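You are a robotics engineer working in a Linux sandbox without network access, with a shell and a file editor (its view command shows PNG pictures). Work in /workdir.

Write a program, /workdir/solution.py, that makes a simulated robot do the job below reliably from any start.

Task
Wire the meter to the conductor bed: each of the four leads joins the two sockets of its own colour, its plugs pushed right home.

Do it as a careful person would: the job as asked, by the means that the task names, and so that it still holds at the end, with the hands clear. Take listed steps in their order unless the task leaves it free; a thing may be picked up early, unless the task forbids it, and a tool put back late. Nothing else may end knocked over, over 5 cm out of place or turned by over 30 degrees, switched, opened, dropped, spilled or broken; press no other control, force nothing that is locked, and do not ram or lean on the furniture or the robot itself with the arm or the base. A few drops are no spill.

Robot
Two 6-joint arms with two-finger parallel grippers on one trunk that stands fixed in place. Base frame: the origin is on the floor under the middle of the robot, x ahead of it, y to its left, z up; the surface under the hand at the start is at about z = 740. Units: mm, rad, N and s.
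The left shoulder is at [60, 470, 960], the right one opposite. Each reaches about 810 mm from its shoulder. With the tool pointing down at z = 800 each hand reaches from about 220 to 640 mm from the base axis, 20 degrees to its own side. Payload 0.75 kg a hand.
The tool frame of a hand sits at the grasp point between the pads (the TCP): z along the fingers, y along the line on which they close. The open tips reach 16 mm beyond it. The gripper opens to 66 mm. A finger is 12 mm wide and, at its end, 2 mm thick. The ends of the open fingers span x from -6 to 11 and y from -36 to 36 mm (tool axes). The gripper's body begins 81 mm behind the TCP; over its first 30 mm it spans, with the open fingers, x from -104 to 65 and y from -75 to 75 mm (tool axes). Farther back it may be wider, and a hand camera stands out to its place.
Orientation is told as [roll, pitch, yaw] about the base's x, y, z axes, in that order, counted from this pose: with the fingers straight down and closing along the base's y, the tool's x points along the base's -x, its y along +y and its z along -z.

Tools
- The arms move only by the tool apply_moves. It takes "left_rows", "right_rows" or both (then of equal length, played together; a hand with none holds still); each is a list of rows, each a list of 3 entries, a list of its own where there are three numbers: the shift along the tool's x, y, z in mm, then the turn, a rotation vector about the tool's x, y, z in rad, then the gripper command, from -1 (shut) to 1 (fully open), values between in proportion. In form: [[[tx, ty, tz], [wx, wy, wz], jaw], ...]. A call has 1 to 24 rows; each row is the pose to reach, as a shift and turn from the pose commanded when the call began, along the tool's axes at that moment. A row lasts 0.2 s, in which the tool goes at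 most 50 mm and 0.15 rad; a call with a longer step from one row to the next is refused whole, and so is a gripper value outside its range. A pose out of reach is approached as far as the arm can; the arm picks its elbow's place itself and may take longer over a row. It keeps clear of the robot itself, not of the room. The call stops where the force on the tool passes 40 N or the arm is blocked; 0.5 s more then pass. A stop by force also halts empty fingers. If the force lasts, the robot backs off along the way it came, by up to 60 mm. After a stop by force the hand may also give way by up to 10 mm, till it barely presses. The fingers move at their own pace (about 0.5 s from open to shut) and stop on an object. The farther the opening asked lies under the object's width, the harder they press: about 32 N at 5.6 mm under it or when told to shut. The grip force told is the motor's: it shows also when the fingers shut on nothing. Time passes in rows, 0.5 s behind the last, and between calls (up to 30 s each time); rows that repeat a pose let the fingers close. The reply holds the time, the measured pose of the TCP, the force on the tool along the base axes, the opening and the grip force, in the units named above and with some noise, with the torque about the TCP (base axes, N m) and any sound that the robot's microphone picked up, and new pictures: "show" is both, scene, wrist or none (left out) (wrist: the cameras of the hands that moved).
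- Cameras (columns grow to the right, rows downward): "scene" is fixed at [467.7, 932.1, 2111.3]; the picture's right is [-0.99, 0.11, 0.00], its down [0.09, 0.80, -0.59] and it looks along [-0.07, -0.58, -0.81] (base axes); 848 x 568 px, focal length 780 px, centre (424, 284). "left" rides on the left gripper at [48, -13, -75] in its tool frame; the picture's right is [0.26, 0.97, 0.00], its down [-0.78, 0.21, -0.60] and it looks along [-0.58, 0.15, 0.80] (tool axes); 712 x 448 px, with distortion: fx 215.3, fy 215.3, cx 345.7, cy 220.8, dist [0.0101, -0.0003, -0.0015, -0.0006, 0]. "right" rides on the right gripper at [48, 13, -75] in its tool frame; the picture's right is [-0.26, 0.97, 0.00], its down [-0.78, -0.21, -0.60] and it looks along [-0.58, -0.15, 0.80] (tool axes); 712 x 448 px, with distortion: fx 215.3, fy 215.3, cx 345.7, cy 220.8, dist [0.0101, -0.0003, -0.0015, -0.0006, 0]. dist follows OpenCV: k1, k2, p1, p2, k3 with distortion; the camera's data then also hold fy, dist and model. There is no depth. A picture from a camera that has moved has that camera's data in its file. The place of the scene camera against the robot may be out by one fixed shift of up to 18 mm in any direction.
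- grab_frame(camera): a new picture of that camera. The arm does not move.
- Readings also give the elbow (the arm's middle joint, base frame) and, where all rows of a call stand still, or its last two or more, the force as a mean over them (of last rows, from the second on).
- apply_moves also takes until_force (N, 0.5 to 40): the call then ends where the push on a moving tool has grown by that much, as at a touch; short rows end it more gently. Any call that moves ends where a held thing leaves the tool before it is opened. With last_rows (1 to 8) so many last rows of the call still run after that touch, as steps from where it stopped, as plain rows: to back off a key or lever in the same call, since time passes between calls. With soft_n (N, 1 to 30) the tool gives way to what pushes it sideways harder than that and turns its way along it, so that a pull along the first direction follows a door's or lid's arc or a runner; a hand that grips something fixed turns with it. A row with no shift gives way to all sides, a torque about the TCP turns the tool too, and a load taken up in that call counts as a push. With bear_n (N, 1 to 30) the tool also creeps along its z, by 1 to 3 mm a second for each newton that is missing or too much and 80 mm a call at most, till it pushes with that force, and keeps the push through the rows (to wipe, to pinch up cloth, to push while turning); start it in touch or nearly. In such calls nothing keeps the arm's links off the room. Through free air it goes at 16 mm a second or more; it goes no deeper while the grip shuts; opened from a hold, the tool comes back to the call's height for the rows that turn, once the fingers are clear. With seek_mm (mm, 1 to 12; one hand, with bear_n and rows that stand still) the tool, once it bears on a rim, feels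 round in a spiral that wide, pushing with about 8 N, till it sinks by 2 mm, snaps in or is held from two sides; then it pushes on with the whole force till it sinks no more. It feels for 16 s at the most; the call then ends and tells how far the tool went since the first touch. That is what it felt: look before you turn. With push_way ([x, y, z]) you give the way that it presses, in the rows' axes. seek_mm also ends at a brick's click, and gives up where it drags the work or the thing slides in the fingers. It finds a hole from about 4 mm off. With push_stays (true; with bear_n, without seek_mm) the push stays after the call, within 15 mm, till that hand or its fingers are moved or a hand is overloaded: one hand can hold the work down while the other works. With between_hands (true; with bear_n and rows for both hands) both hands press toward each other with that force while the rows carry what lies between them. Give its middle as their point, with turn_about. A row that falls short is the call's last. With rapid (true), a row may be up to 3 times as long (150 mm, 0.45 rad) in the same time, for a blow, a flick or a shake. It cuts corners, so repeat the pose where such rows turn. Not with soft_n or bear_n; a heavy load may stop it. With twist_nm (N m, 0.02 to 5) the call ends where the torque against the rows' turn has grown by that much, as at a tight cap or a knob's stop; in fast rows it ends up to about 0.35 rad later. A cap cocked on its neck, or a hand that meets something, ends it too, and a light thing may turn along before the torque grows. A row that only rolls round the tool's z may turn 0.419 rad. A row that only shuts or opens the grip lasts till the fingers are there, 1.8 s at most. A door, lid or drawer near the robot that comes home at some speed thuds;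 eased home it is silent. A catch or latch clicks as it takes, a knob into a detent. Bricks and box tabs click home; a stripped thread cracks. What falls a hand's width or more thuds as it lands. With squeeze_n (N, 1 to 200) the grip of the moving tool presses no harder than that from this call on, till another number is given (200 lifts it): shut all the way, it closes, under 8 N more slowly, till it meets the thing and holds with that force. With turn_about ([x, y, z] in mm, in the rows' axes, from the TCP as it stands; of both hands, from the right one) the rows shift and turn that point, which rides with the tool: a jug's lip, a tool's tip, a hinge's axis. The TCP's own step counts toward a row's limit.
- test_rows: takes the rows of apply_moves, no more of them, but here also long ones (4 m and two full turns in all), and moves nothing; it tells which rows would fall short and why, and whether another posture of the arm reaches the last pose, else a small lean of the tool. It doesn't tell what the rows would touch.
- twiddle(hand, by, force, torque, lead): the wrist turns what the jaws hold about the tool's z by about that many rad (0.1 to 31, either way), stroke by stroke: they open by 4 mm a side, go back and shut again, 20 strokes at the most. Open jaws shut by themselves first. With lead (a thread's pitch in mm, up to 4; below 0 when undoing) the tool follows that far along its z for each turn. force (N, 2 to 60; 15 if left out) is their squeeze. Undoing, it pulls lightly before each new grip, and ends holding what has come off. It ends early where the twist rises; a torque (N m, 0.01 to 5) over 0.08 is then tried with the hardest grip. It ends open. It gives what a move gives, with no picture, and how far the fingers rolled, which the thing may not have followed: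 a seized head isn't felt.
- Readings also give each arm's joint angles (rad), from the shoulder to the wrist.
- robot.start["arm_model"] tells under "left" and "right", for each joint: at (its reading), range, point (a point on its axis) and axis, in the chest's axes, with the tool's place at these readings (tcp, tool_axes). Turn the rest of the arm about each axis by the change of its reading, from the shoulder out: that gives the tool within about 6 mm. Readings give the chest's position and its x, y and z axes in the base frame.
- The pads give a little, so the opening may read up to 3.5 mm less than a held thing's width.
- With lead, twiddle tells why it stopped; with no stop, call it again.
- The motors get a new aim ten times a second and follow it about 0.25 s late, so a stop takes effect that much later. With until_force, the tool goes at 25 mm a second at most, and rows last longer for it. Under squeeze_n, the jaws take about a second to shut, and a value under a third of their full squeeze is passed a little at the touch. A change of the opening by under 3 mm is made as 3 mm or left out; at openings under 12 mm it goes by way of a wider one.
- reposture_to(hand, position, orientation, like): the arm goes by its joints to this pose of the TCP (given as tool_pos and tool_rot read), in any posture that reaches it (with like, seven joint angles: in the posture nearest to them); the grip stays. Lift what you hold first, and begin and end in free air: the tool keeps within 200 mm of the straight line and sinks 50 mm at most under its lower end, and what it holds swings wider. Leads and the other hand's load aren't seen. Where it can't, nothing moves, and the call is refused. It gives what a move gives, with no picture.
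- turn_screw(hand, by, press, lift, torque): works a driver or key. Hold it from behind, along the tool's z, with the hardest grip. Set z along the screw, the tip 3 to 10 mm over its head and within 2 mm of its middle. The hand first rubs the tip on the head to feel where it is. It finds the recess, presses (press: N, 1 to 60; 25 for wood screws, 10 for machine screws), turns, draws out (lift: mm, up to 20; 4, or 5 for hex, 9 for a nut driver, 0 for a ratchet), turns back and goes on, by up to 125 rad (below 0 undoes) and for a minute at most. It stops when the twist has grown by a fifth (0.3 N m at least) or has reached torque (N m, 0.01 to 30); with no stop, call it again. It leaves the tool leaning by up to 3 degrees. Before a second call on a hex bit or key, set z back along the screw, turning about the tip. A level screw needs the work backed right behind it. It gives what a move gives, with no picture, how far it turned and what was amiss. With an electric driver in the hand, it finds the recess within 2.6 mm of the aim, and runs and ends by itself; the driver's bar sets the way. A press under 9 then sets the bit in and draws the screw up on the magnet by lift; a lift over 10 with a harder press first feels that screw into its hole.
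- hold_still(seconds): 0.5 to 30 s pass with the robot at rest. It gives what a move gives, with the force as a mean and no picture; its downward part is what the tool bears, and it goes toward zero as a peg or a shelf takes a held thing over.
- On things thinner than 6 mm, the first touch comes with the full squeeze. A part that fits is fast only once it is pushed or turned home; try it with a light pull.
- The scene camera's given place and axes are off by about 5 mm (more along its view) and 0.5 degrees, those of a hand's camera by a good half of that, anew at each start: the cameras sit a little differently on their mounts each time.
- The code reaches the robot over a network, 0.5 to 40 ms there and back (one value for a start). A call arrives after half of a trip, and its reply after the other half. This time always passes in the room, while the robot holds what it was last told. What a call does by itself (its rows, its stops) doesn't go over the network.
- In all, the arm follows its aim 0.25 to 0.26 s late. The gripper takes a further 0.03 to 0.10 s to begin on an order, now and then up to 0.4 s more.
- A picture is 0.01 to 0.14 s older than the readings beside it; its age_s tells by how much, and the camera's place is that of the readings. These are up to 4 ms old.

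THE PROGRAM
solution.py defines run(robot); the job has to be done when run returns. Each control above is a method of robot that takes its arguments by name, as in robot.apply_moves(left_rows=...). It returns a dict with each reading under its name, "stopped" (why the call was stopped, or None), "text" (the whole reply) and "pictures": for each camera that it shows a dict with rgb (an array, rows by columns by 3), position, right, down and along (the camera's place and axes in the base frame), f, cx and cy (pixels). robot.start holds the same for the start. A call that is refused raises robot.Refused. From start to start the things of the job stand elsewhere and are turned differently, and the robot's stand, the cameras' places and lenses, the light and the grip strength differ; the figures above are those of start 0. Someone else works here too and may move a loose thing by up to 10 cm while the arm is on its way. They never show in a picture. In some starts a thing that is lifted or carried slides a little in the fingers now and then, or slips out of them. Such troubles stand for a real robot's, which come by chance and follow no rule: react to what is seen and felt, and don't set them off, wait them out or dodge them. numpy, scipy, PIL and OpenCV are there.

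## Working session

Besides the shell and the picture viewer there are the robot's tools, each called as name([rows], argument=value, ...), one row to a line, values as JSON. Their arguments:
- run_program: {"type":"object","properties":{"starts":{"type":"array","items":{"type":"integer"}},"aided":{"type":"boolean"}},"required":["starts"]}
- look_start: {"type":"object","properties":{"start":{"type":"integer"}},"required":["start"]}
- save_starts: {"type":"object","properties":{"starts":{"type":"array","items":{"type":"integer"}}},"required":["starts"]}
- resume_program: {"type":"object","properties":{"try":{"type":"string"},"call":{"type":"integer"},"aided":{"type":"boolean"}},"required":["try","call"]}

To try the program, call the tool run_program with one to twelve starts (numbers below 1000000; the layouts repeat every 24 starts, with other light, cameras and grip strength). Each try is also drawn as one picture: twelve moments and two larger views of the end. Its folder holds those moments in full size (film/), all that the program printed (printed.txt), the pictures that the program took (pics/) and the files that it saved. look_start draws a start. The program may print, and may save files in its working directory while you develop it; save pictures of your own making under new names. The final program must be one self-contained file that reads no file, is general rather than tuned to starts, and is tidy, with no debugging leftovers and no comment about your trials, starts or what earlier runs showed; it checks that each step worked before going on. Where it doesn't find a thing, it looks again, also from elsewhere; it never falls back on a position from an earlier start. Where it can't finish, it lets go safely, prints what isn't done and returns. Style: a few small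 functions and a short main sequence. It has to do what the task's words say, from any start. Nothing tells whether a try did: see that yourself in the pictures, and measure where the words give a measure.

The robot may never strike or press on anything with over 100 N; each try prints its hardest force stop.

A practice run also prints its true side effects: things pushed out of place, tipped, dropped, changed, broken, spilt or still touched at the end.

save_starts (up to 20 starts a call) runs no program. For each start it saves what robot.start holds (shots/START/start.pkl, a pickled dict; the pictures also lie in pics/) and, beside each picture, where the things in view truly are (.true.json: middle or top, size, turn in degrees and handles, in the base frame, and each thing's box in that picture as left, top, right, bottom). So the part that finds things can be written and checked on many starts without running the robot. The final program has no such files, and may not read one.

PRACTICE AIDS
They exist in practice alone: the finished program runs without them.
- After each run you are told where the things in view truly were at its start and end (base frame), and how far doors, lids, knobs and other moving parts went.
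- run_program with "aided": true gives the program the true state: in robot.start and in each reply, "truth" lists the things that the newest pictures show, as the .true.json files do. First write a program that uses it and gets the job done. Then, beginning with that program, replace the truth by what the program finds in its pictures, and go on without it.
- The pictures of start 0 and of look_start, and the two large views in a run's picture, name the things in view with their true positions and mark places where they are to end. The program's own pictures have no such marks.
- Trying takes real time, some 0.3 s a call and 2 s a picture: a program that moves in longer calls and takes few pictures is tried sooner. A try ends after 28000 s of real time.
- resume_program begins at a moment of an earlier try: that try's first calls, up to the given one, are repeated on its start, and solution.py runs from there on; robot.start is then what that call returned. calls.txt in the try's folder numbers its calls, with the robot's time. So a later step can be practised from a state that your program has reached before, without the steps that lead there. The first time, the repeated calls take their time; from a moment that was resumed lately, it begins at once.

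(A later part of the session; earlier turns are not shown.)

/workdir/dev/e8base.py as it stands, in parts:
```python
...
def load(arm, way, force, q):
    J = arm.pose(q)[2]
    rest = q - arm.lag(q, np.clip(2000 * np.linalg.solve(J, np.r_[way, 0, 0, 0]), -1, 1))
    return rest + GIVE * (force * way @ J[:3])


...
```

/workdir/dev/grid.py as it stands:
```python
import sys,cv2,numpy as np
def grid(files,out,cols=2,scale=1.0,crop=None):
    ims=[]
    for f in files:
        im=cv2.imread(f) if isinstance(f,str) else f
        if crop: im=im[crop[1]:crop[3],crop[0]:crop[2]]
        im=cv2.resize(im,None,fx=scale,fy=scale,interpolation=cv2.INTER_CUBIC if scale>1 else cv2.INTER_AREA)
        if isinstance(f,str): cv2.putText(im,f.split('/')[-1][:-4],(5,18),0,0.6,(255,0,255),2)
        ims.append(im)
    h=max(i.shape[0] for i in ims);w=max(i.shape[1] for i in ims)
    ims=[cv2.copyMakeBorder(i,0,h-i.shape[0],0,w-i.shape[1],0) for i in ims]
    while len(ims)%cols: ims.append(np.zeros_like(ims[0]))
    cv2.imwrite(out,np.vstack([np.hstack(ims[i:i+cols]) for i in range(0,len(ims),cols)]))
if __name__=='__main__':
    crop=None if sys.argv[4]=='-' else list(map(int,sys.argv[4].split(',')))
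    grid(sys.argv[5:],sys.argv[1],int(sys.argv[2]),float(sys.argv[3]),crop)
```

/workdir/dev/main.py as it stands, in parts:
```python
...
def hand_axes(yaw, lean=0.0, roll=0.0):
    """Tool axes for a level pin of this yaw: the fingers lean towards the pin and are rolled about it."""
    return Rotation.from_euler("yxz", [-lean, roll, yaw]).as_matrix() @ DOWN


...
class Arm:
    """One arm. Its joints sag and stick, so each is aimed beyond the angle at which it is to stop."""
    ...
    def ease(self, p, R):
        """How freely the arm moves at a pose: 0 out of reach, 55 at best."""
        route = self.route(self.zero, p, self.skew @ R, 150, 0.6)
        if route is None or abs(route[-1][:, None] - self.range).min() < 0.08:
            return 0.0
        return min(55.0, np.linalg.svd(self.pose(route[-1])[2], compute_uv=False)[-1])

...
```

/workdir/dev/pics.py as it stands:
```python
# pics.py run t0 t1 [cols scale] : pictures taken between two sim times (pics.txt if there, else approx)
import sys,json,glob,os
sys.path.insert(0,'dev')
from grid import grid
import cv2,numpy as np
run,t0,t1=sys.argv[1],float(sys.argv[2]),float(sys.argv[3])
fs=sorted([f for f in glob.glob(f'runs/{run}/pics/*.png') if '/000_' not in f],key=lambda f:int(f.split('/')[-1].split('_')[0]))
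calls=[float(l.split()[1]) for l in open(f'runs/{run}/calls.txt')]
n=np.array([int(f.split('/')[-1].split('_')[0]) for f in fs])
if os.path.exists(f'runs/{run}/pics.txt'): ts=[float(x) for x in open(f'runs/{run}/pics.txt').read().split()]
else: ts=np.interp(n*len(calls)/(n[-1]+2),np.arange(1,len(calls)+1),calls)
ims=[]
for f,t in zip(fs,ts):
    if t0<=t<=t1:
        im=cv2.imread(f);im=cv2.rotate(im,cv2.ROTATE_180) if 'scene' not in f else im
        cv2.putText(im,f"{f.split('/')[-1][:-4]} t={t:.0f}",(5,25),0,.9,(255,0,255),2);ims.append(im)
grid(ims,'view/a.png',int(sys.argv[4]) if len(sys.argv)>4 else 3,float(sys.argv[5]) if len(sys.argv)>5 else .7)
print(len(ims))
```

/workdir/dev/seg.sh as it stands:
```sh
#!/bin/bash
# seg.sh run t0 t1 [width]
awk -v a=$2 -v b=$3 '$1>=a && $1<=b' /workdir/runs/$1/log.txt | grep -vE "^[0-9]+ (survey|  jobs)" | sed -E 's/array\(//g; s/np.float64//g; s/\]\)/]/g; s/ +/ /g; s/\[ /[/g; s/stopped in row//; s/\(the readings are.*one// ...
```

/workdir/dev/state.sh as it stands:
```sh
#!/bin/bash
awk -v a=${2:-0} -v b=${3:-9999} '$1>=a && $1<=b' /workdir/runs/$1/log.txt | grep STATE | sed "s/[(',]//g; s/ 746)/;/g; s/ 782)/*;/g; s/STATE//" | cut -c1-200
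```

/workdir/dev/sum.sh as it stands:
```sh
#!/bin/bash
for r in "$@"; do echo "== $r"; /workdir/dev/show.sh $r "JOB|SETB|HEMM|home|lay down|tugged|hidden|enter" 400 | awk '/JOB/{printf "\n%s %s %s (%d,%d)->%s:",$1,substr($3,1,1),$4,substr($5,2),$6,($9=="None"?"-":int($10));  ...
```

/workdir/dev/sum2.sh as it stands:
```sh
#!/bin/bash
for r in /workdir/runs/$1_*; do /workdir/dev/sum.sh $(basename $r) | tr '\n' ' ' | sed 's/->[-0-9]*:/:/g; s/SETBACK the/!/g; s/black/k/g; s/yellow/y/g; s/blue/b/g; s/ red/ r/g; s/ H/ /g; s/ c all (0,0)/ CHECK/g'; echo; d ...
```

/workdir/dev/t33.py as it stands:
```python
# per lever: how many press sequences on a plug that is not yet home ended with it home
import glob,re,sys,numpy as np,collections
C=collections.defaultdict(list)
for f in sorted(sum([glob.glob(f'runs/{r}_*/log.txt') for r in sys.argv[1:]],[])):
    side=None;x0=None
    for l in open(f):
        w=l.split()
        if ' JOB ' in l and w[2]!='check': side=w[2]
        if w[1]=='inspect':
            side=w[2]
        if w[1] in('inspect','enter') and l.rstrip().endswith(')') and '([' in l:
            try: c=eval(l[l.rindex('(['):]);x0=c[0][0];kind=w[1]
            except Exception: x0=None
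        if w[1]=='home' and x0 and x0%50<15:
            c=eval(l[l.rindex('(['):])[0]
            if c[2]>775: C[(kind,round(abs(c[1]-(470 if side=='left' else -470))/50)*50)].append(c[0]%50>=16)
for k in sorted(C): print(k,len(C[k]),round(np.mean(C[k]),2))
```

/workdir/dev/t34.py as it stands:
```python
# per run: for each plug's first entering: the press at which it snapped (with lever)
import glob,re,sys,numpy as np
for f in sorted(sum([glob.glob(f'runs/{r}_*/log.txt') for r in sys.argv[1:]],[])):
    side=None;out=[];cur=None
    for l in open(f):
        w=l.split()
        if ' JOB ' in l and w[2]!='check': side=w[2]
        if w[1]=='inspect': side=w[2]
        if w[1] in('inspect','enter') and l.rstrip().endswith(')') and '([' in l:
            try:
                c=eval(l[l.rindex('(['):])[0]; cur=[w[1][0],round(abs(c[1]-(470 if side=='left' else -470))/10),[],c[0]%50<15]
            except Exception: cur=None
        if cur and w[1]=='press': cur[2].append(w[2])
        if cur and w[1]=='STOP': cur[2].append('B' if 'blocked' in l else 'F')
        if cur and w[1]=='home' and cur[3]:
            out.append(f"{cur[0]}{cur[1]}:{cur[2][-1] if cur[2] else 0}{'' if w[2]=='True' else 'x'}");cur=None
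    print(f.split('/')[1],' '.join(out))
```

```bash
cd /workdir; python3 dev/t35.py 036 | head -22; python3 dev/t33.py 036; python3 dev/t34.py 036; dev/sum2.sh 036 | cut -c1-1600 | grep start53
```

```text
tilt
  84..86 n=3 ok=0.67 presses=4.0 rise=1.9 tilt=84.7 out=0
  86..88 n=18 ok=0.89 presses=2.7 rise=1.6 tilt=86.7 out=0
  88..89 n=10 ok=0.90 presses=2.0 rise=1.4 tilt=88.0 out=0
  89..90 n=19 ok=1.00 presses=1.4 rise=1.3 tilt=89.0 out=0
  90..91 n=17 ok=1.00 presses=1.3 rise=1.3 tilt=90.0 out=0
  91..92 n=18 ok=1.00 presses=1.2 rise=0.9 tilt=91.0 out=0
  92..100 n=10 ok=0.90 presses=2.0 rise=1.0 tilt=92.4 out=0
rise
  -1..0 n=7 ok=0.86 presses=2.6 rise=-0.4 tilt=89.9 out=0
  0..0.5 n=12 ok=0.92 presses=2.0 rise=0.2 tilt=89.6 out=0
  0.5..1 n=16 ok=0.88 presses=1.9 rise=0.8 tilt=89.6 out=0
  1..1.5 n=19 ok=0.95 presses=1.7 rise=1.2 tilt=89.4 out=0
  1.5..2 n=20 ok=1.00 presses=1.6 rise=1.7 tilt=89.0 out=0
  2..9 n=21 ok=1.00 presses=1.5 rise=2.5 tilt=88.6 out=0
lever
  0..120 n=2 ok=1.00 presses=2.0 rise=1.8 tilt=88.5 out=0
  120..220 n=24 ok=0.92 presses=2.0 rise=1.6 tilt=89.0 out=0
  220..320 n=21 ok=1.00 presses=1.4 rise=1.6 tilt=89.9 out=0
  320..420 n=24 ok=0.96 presses=1.9 rise=0.7 tilt=89.4 out=0
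  420..470 n=7 ok=1.00 presses=1.4 rise=0.8 tilt=89.6 out=0
  470..520 n=17 ok=0.88 presses=1.9 rise=1.4 tilt=88.6 out=0
('enter', 100) 2 1.0
('enter', 150) 20 0.95
('enter', 200) 4 0.75
('enter', 250) 20 1.0
('enter', 300) 1 1.0
('enter', 350) 2 0.5
('enter', 400) 22 1.0
('enter', 450) 7 1.0
('enter', 500) 17 0.88
('inspect', 150) 1 1.0
('inspect', 200) 1 1.0
('inspect', 350) 1 1.0
('inspect', 450) 1 1.0
036_start50 e14:28 e14:28x i14:22 e39:28 e39:25 e49:28 e24:22 e49:25 e24:22
036_start51 e39:25 e14:28 e50:22 e39:25 e50:22 e24:22 e24:22 e14:22
036_start53 e19:28x i19:22 e44:25 e34:25 e9:28 e44:22 e39:25 e19:28
036_start57 e14:25 e39:25 e14:25 e39:28 e49:22 e24:22 e50:28x e24:25
036_start58 e14:22 e40:28 e24:22 e44:25 e49:28x i44:22 e14:28 e24:25 e39:28
036_start60 e14:28 e24:22 e40:22 e50:22 e50:22 e24:25 e39:22 e14:22
036_start61 e14:25 e49:25 e24:25 e14:25 e40:22 e49:25 e39:22 e24:22
036_start62 e19:22 e44:22 e34:28x i34:22 e39:22 e19:25 e44:22 e9:22 e29:22
036_start63 e39:22 e14:25 e14:25 e39:25 e49:22 e24:22 e50:22 e24:25
036_start64 e14:25 e50:22 e24:22 e39:22 e24:22 e44:22 e39:25 e14:25
036_start65 e39:22 e14:25 e14:22 e49:22 e49:25 e24:28 e40:22 e24:25
036_start66 e14:22 e49:22 e24:22 e39:25 e14:22 e39:25 e24:22 e44:25
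== 036_start53  57 l r (266,-2): e F T 145 l r (343,64): e T 203 r k (437,-158): lay 252 r k (316,-72): e T 306 l b (505,164): lay 343 r k (467,-202): e T 401 r y (436,-44): e T 448 l y (483,15): EM tug 486 r y (499,-1): EM tug 533 r b (319,-4): e T 584 r y (499,63): EM SETBACK no piece of the cord can be gripped; 609 l y (499,54): EM SETBACK no piece of the cord can be gripped; 641 l b (502,155): lay 672 r b (373,-42): e T 729 l y (490,65): EM SETBACK no piece of the cord can be gripped; 777 r y (497,63): EM SETBACK no piece of the cord can be gripped; hidden y [516.3 19.9 746.2] [1. 0. 0.] 6; 834 l y (586,19): EM SETBACK no piece of the cord can be gripped; hidden y [514.9 19.5 746.2] [1. 0. 0.] 6; 886 l y (584,19): EM SETBACK no piece of the cord can be gripped; hidden y [515.8 20.3 746.2] [1. 0. 0.] 6; 938 l y (585,20): EM SETBACK no piece of the cord can be gripped; hidden y [516.52 -75.8 746.2 ] [0.97 -0.26; 986 r y (584,-93): EM SETBACK no piece of the cord can be gripped; hidden y [516.62 -76.3 746.2 ] [0.97 -0.26; 1034 r y (584,-94): EM SETBACK no piece of the cord can be gripped; hidden y [515. 19.6 746.2] [1. 0. 0.] 6; 1083 l y (585,19): EM SETBACK no piece of the cord can be gripped; hidden y [515.8 20.5 746.2] [1. 0. 0.] 6; 1135 CHECK: F F F F F F F 1288 l y (502,42): EM SETBACK no piece of the cord can be gripped; 1324 r y (498,51): EM SETBACK no piece of the cord can be gripped; 1348 r y (499,51): EM SETBACK no piece of the cord can be gripped; 1365 l y (498,51): EM SETBACK no piece of the cord can be gripped; hidden y [511.69 -90.05 746.2 ] [0.79 -0.6; 1425 
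```

```bash
cd /workdir && dev/state.sh 036_start53 390 800; dev/seg.sh 036_start53 440 830 170 | grep -vE "sight|down|enter|press|inspect|home|STATE|held" | grep -A12 "JOB.*yellow" | head -60; python3 dev/pics.py 036_start53 575 642 4 0.6
```

```text
401  [blu 453 130; blu 379 32; red 517 280*; red 517 25*; bla 517 -380*; bla 517 -125*; yel 372 -54; yel 426 -53;]
448  [blu 453 130; blu 379 32; red 517 280*; red 517 25*; bla 517 -380*; bla 517 -125*; yel 468 2; yel 517 -25*;]
486  [blu 453 130; blu 380 32; red 517 280*; red 517 25*; bla 517 -380*; bla 517 -125*; yel 483 -2; yel 516 -25*;]
533  [blu 456 130; blu 311 -6; red 517 280*; red 517 25*; bla 517 -380*; bla 517 -125*; yel 485 1; yel 516 -25*;]
584  [blu 484 128; blu 517 -75*; red 517 280*; red 517 25*; bla 517 -380*; bla 517 -125*; yel 493 42; yel 516 -25*;]
609  [blu 484 128; blu 517 -75*; red 517 280*; red 517 25*; bla 517 -380*; bla 517 -125*; yel 493 42; yel 516 -25*;]
641  [blu 484 128; blu 517 -75*; red 517 280*; red 517 25*; bla 517 -380*; bla 517 -125*; yel 493 42; yel 516 -25*;]
672  [blu 356 -38 747) blu 517 -75*; red 517 280*; red 517 25*; bla 517 -380*; bla 517 -125*; yel 493 42; yel 516 -25*;]
729  [blu 517 -280*; blu 517 -75*; red 517 279*; red 517 25*; bla 517 -380*; bla 517 -125*; yel 493 42; yel 516 -25*;]
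750  [blu 517 -280*; blu 517 -75*; red 517 279*; red 517 25*; bla 517 -380*; bla 517 -125*; yel 493 42; yel 516 -25*;]
448 JOB left yellow [483.3 15.53 746.2 ] -> [521.71 170.5 786.4 ]
458 again 60 [([474.96, -3.81, 748.96], 18, [1. , 0.96, 0.03, 1.36])] ([468.0, 2.0, 746.0], 90, -71.0)
458 grip 54.52 [22. -20.] room 3 0.03
458 HEMMED
462 piece 16 [(79, [364.33, -25.28, 746.2 ], [0.92, 0.38, 0. ], [0.83, 0.05], (0.38))]
466 again 24 [([339.34, -31.28, 746.2 ], 30, [1., 0.]), ([309.9 , -48.28, 746.2 ], -150, [1., 0.]), ([351.34, -25.28, 746.2 ], 30, [0.99, 0.1 ]), ([321.9 , -42.28, 746.2 
471 shut [2.75 0.51 3.26] 2.7 11.3
471 tug [474.96 -3.81 748.96] [343.65 -31.01 757.64] 134.37 [234.57 47.04 874.38] [234.57 85.1 765.64]
477 tugged 2.9 ([482.0, -1.0, 746.0], 90, 93.0)
486 JOB right yellow [499.62 -1.32 746.2 ] -> None
495 again 60 [([492.61, 2.1 , 747.67], 8, [1. , 0.97, 0.1 , 1.33]), ([528.01, -33.91, 736.44], -168, [0.54, 0.68, 0.29, 0.89])] ([483.0, -2.0, 746.0], 90, 51.0)
495 grip 65.50 [22. 0.] room -7 0.09
495 HEMMED
499 piece 14 [(441, [366.81, 37.25, 746.2 ], [-0.71, 0.71, 0. ], [0.7, 1.5], (0.38))]
508 again 24 [([365.35, 29.58, 746.2 ], 142, [0.98, 1.5 ]), ([392.32, 8.88, 746.2 ], -38, [0.98, 1.5 ]), ([387.13, 11.74, 746.2 ], 158, [0.97, 0.48]), ([418.54, -1.27, 74
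512 shut [1.92 2.92 5.36] 12.2 10.0
512 tug [492.61 2.1 747.67] [381.38 17.28 757.64] 112.70 [292.4 6.53 852.7 ] [292.4 -16.37 765.64]
518 tugged 12.2 ([485.0, 3.0, 747.0], 90, 99.0)
533 JOB right blue [319.68 -4.05 746.2 ] -> [521.32 -74.97 785.99]
539 again 60 [([314.26, -11.55, 743.72], -75, [0.98, 0.86, 0.36, 1.37])] ([311.0, -6.0, 746.0], 90, -164.0)
539 grip 10.0 [22. 10.] room 28 0.35
541 again 24 [([311.26, -10.75, 746.61], -75, [0.89, 0.98, 0.42, 1.24])] ([311.0, -6.0, 746.0], 90, -164.0)
--
584 JOB right yellow [499.66 63.01 746.2 ] -> None
589 again 60 [([496.47, 48.49, 745.84], 85, [0.79, 0.95, 0.5 , 1.15])] ([493.0, 42.0, 746.0], 90, 0.0)
589 grip 73.19 [22. -20.] room -3 0.5
589 HEMMED
596 piece 2 []
597 piece 0 []
599 piece 0 []
599 SETBACK no piece of the cord can be gripped
609 JOB left yellow [499.69 54.97 746.2 ] -> [521.71 170.5 786.4 ]
618 again 60 [([492.35, 42.06, 750.38], 90, [0.87, 0.77, 1.5 , 1.26])] ([493.0, 42.0, 746.0], 90, 0.0)
618 grip 102.14 [8. -30.] room 0 1.5
618 HEMMED
627 piece 0 []
628 piece 4 []
630 piece 2 []
630 SETBACK no piece of the cord can be gripped
641 JOB left blue [502.1 155.22 746.2 ] -> None
649 again 60 [([483.44, 121.4 , 749.97], 60, [1. , 1. , 0. , 1.4])] ([484.0, 128.0, 746.0], 90, -30.0)
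649 grip 10.0 [22. -10.] room 16 0.0
650 again 24 [([486.31, 124.12, 749.9 ], 61, [1. , 0.91, 0. , 1.35])] ([484.0, 128.0, 746.0], 90, -30.0)
654 shut [1.66 -0.74 -0.21] 11.3 32.8
--
729 JOB left yellow [490.71 65.09 746.2 ] -> [521.71 170.5 786.4 ]
729 HEMMED
736 piece 6 []
738 piece 6 []
740 piece 6 []
740 SETBACK no piece of the cord can be gripped
777 JOB right yellow [497.12 63.25 746.2 ] -> None
786 again 60 [([495.85, 49.45, 743.41], 86, [0.83, 0.94, 0.5 , 1.19])] ([493.0, 42.0, 746.0], 90, 0.0)
786 grip 69.97 [22. -20.] room -2 0.5
786 HEMMED
792 piece 2 []
794 piece 0 []
795 piece 2 []
795 SETBACK no piece of the cord can be gripped
18
```

View /workdir/view/a.png

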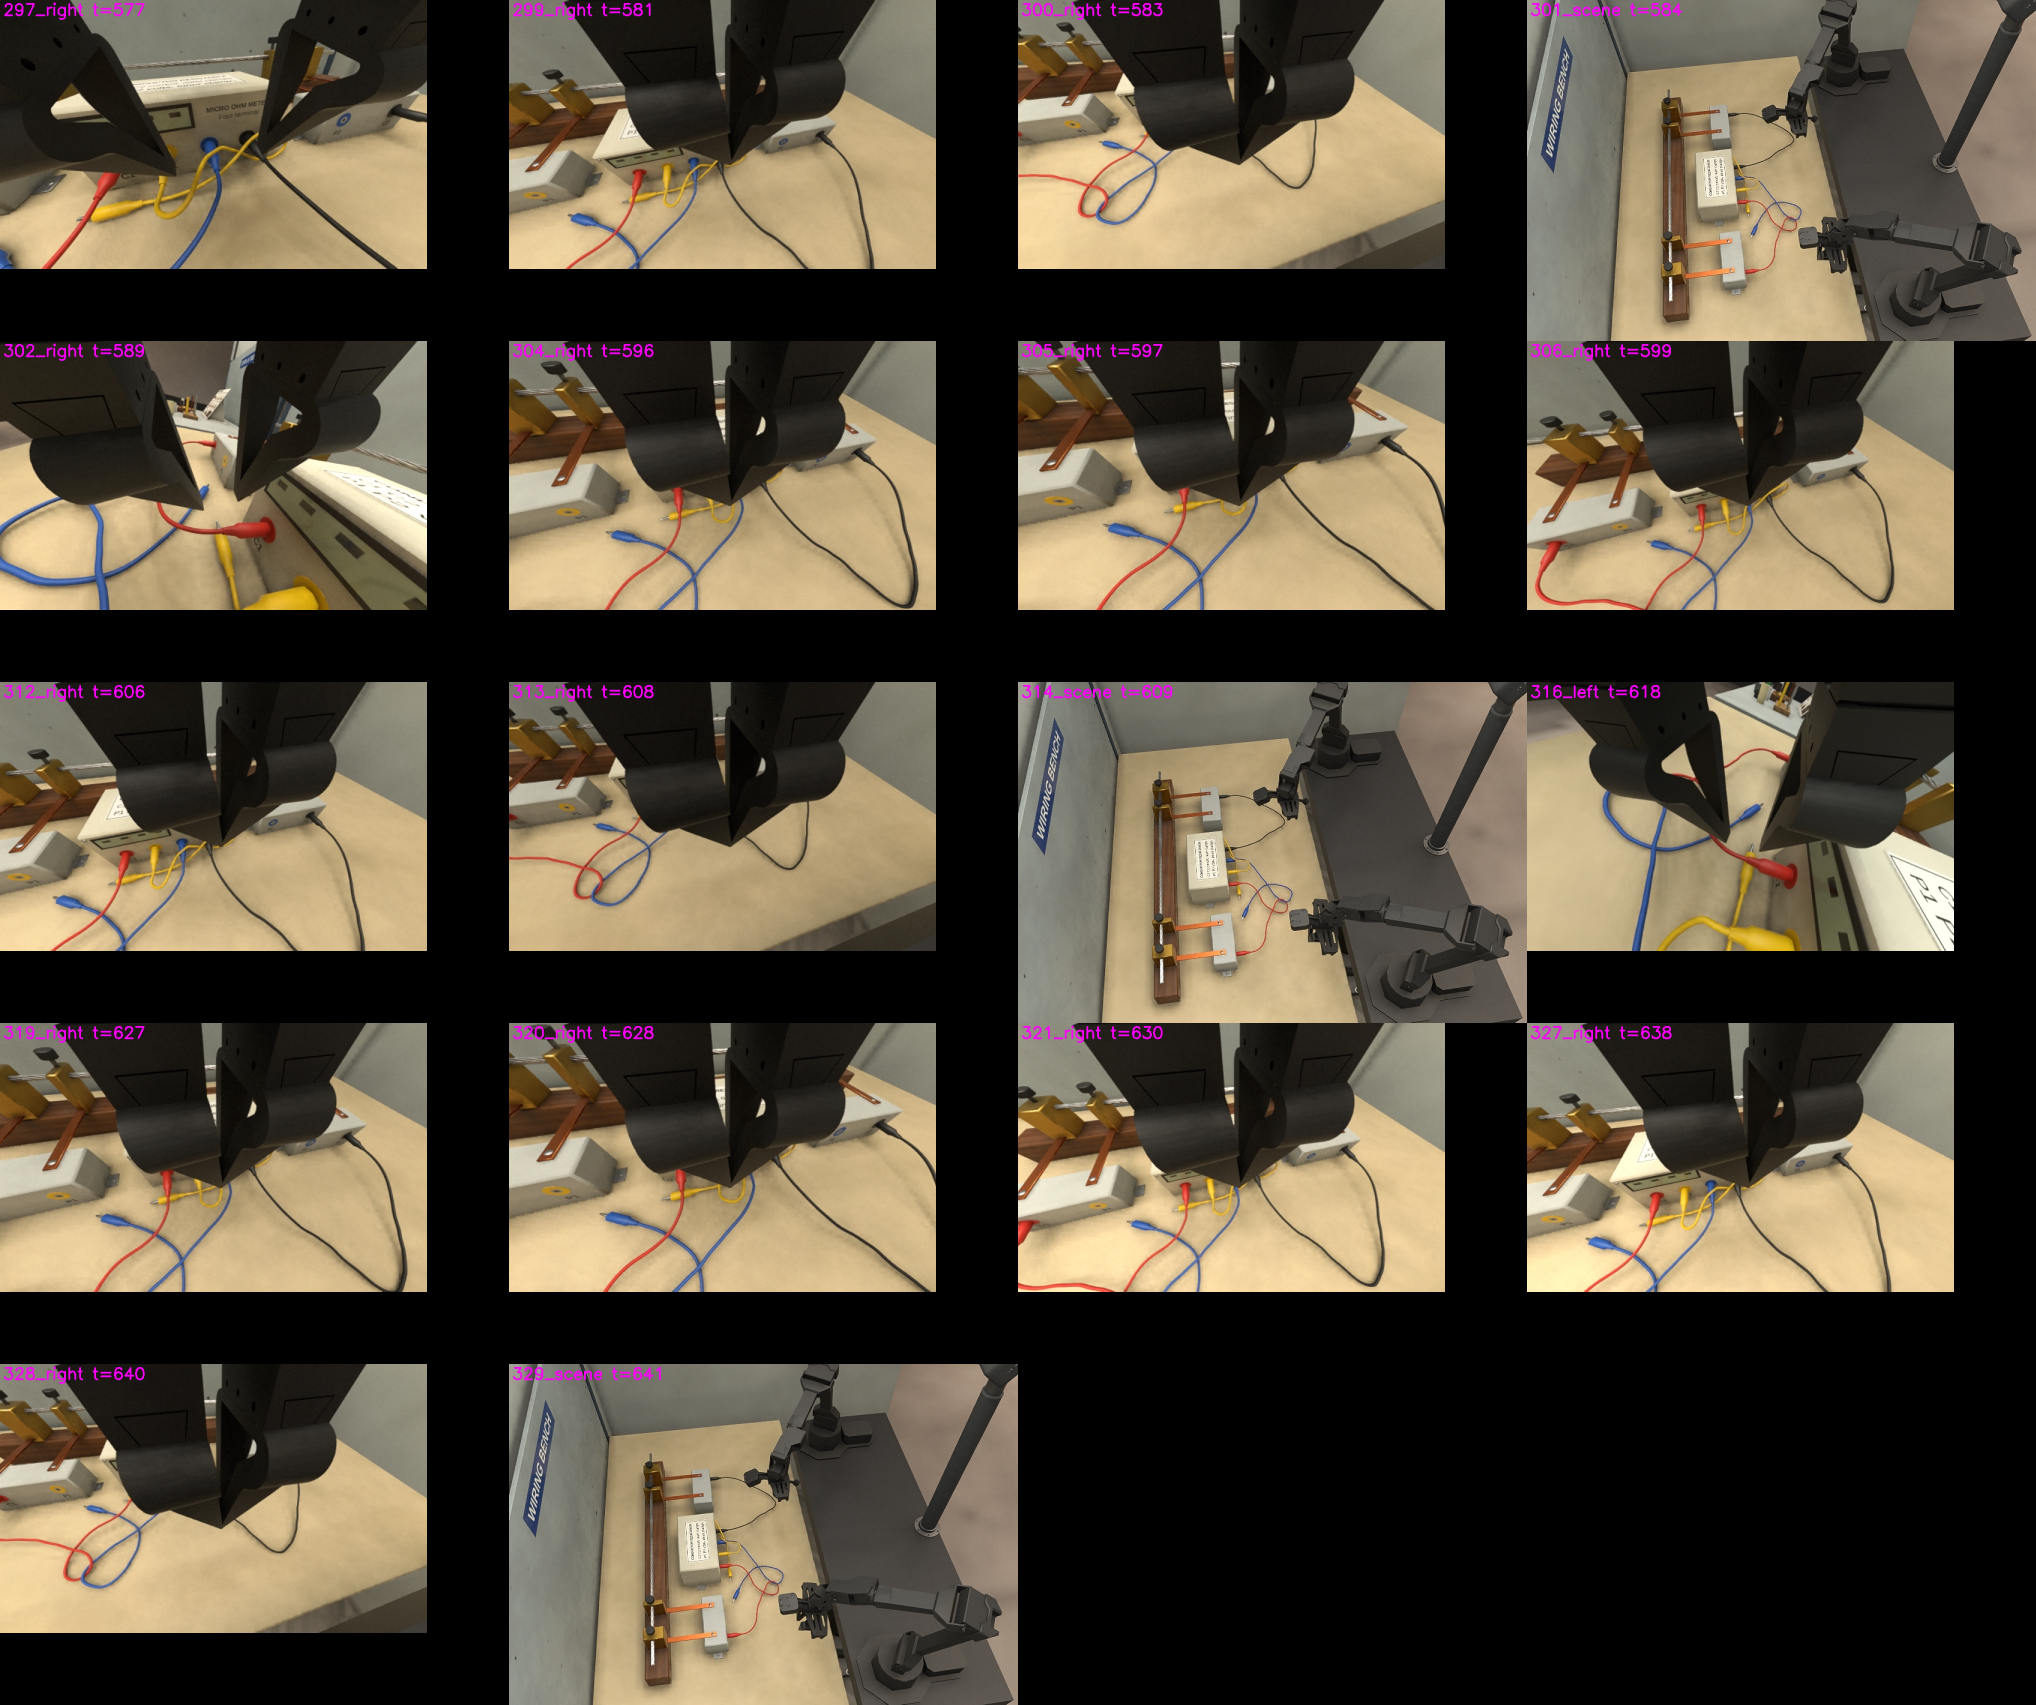

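```bash
cd /workdir && python3 dev/pics.py 036_start53 444 572 5 0.54
```

```text
20
```

View /workdir/view/a.png

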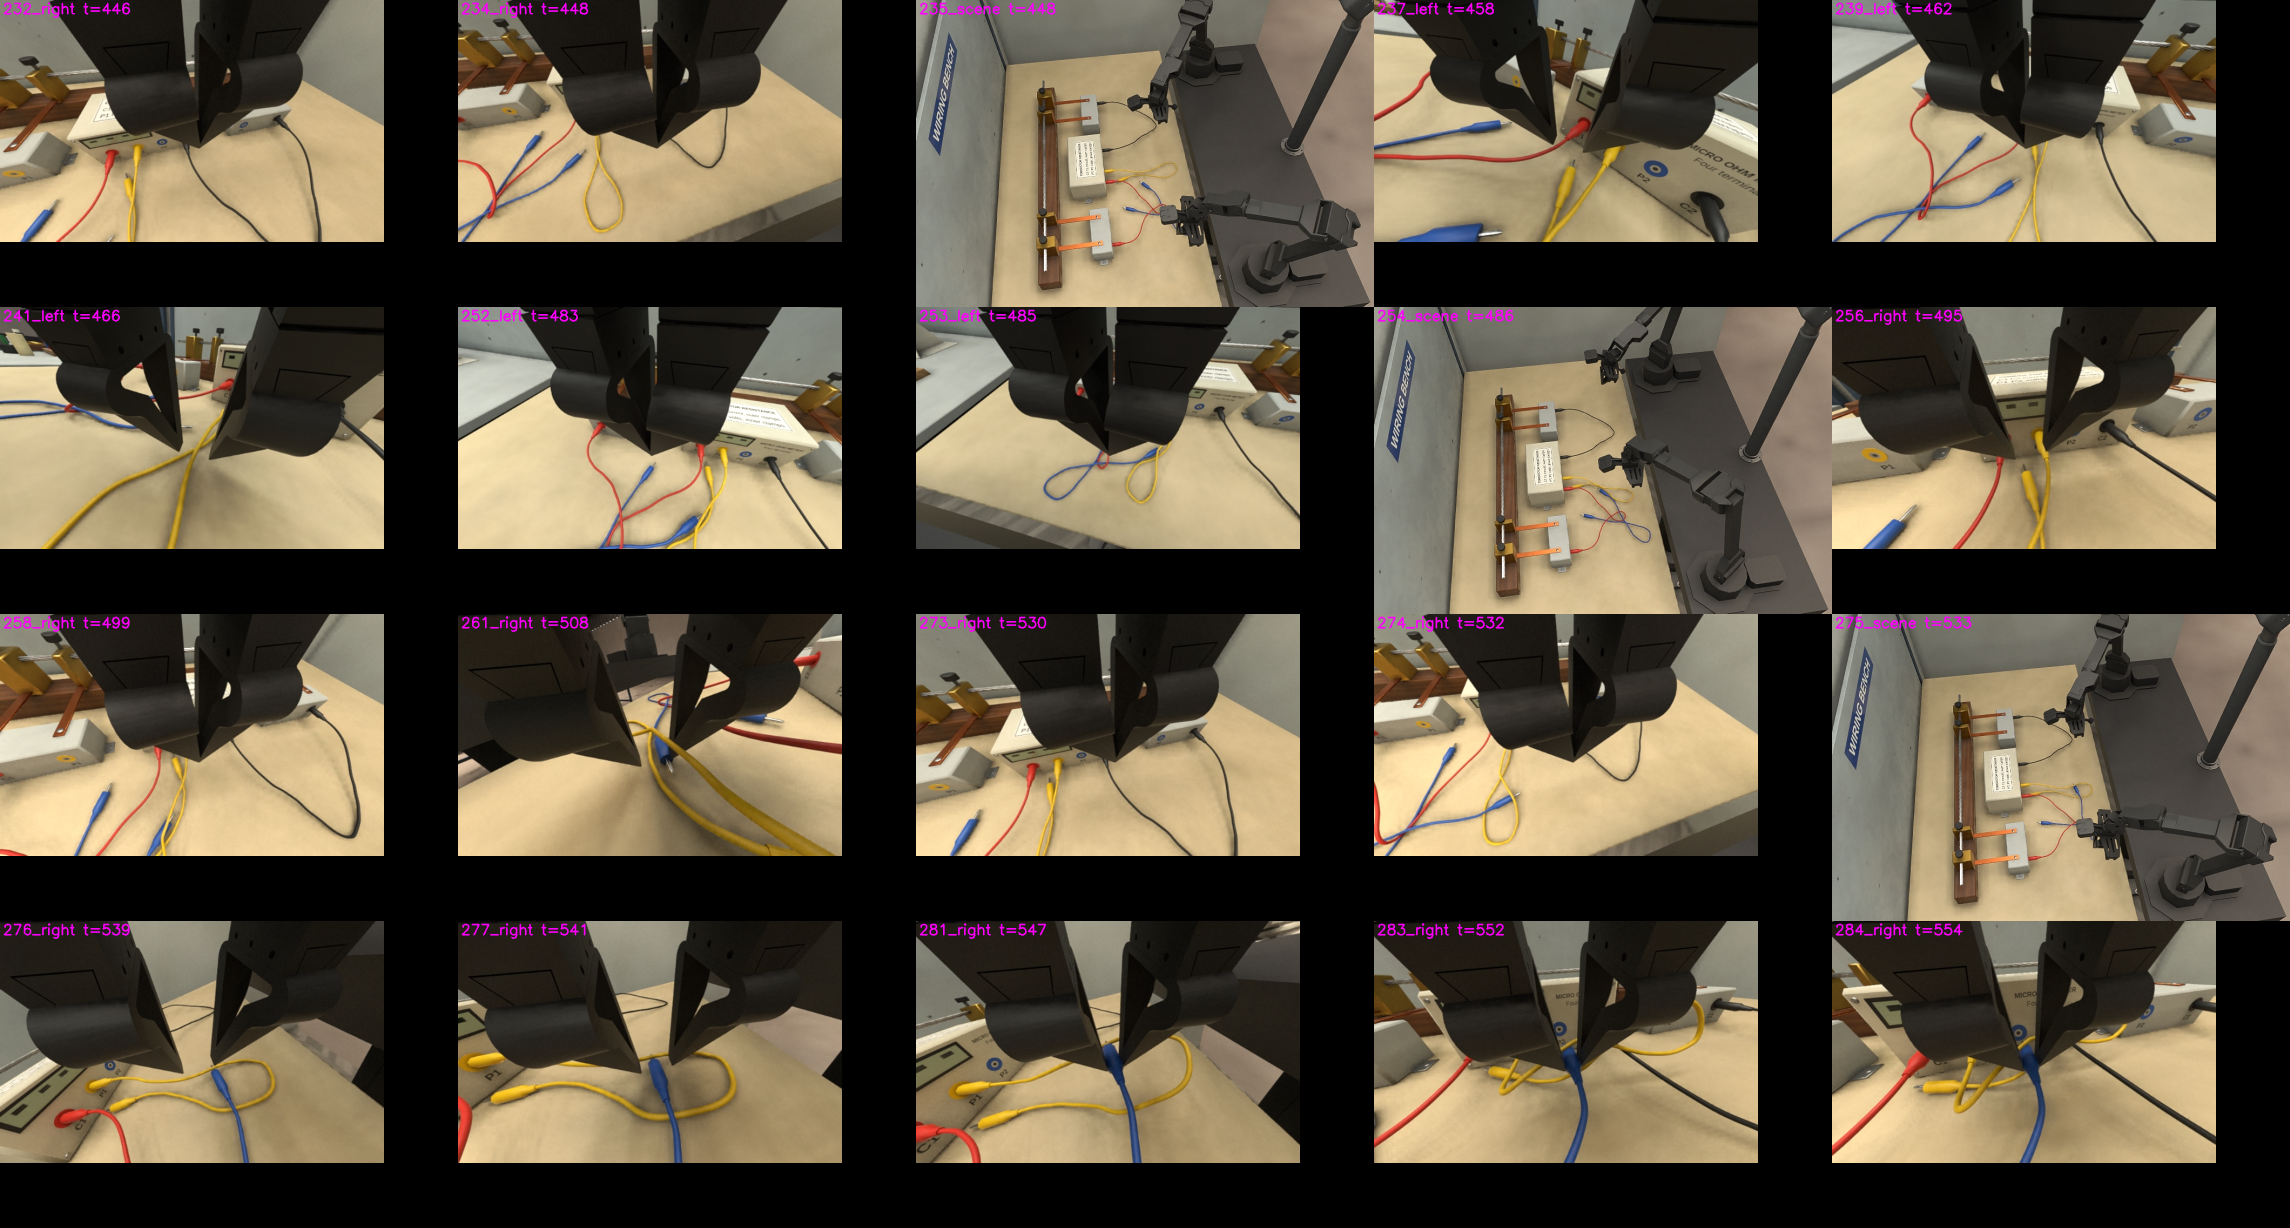

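```bash
cd /workdir && cat > dev/t38.py <<'EOF'
import pickle,sys,numpy as np
exec(open('dev/main.py').read())
class Rb: pass
rb=Rb();rb.start=pickle.load(open('shots/0/start.pkl','rb'))
arm=Arm(rb,'left');print(arm.range,arm.points,arm.tcp)
for x,y in ((330,0),(330,100),(330,250)):
  for lean,yaw in ((22,0),(50,0),(75,0),(50,-45),(75,-45)):
    print(x,y,lean,yaw,[round(arm.ease(np.array([x,y,740.+h]),hand_axes(np.radians(yaw),np.radians(lean)))) for h in (200,300,350,400,450,500,550,600)])
EOF
python3 dev/t38.py; python3 - <<'EOF'
import json,glob
d=json.load(open(glob.glob('/workdir/shots/5/pics/*scene.true.json')[0]))
d=d if isinstance(d,list) else d.get('things',d)
print([t for t in d if 'yellow meter' in t['name']])
EOF
awk '$2>=605 && $2<=612' runs/036_start53/calls.txt; head -2 runs/036_start53/log.txt; grep sockets runs/036_start53/log.txt | cut -c1-500; grep sight runs/036_start53/log.txt | awk '$1<610' | tail -1 | cut -c1-200;  grep -E "sight" runs/036_start53/log.txt | awk '$1<200' | tail -1 | cut -c1-200
```

```text
[[-3.05  3.05]
 [-1.82  1.22]
 [ 0.03  3.11]
 [-3.05  3.05]
 [-1.83  2.2 ]
 [-3.05  3.05]] [[  60.2  470.1  912.1]
 [  60.2  470.1  960.1]
 [ 129.9  385.  1245.5]
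 [ 256.5  230.4 1236.9]
 [ 319.8  153.1 1232.6]
 [ 318.8  154.2 1127.9]] [ 317.9  155.1 1032.9]
330 0 22 0 [55, 53, 27, 0, 0, 0, 0, 0]
330 0 50 0 [55, 55, 55, 52, 18, 0, 0, 0]
330 0 75 0 [55, 55, 55, 55, 55, 48, 0, 0]
330 0 50 -45 [27, 47, 55, 55, 55, 54, 3, 0]
330 0 75 -45 [55, 37, 32, 31, 36, 44, 53, 55]
330 100 22 0 [55, 55, 55, 55, 41, 0, 0, 0]
330 100 50 0 [55, 55, 55, 55, 55, 55, 23, 0]
330 100 75 0 [55, 55, 55, 55, 55, 55, 55, 53]
330 100 50 -45 [14, 35, 47, 55, 55, 55, 55, 32]
330 100 75 -45 [55, 32, 23, 20, 25, 33, 43, 53]
330 250 22 0 [55, 55, 55, 55, 55, 55, 0, 0]
330 250 50 0 [55, 55, 55, 55, 55, 55, 55, 55]
330 250 75 0 [55, 55, 55, 55, 55, 55, 55, 55]
330 250 50 -45 [10, 30, 39, 48, 55, 55, 55, 55]
330 250 75 -45 [0, 22, 16, 17, 22, 28, 35, 41]
[{'name': 'yellow meter lead', 'centre': [350.0, -196.0, 743.0], 'corners': [[313.0, -295.0, 742.0], [427.0, -87.0, 746.0], [373.0, -88.0, 746.0], [284.0, -272.0, 742.0]], 'top_z': 746.0, 'box': [354, 274, 415, 318]}]
273 606.0 s apply_moves
274 608.0 s apply_moves
275 608.8 s apply_moves
0 left [1.24 0.48 1.37]
0 right [1.85 0.91 0.66]
36 sockets [('red', array([523., 272., 787.])), ('yellow', array([522., 171., 786.])), ('red', array([519.,  16., 787.])), ('black', array([ 518., -379.,  782.])), ('blue', array([ 522., -280.,  785.])), ('black', array([ 521., -124.,  785.])), ('blue', array([521., -75., 786.])), ('yellow', array([522., -24., 785.]))] [ 1. -0.  0.]
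554   sight 20 0 ring [520.87 -75.49 785.01] [-0. -0.  0.] [ 0.97  0.67 -0.05] tip-ring [-22.3   -0.14   1.23] [ 0.    0.05 -0.04] ([477.0, -76.0, 784.0], 88, 70.0)
174   sight 20 0 ring [520.22  16.04 787.04] [0. 0. 0.] [ 0.93  0.6  -0.  ] tip-ring [-21.01   0.88   1.23] [ 0.   -0.02 -0.1 ] ([481.0, 27.0, 784.0], 91, -142.0)
```

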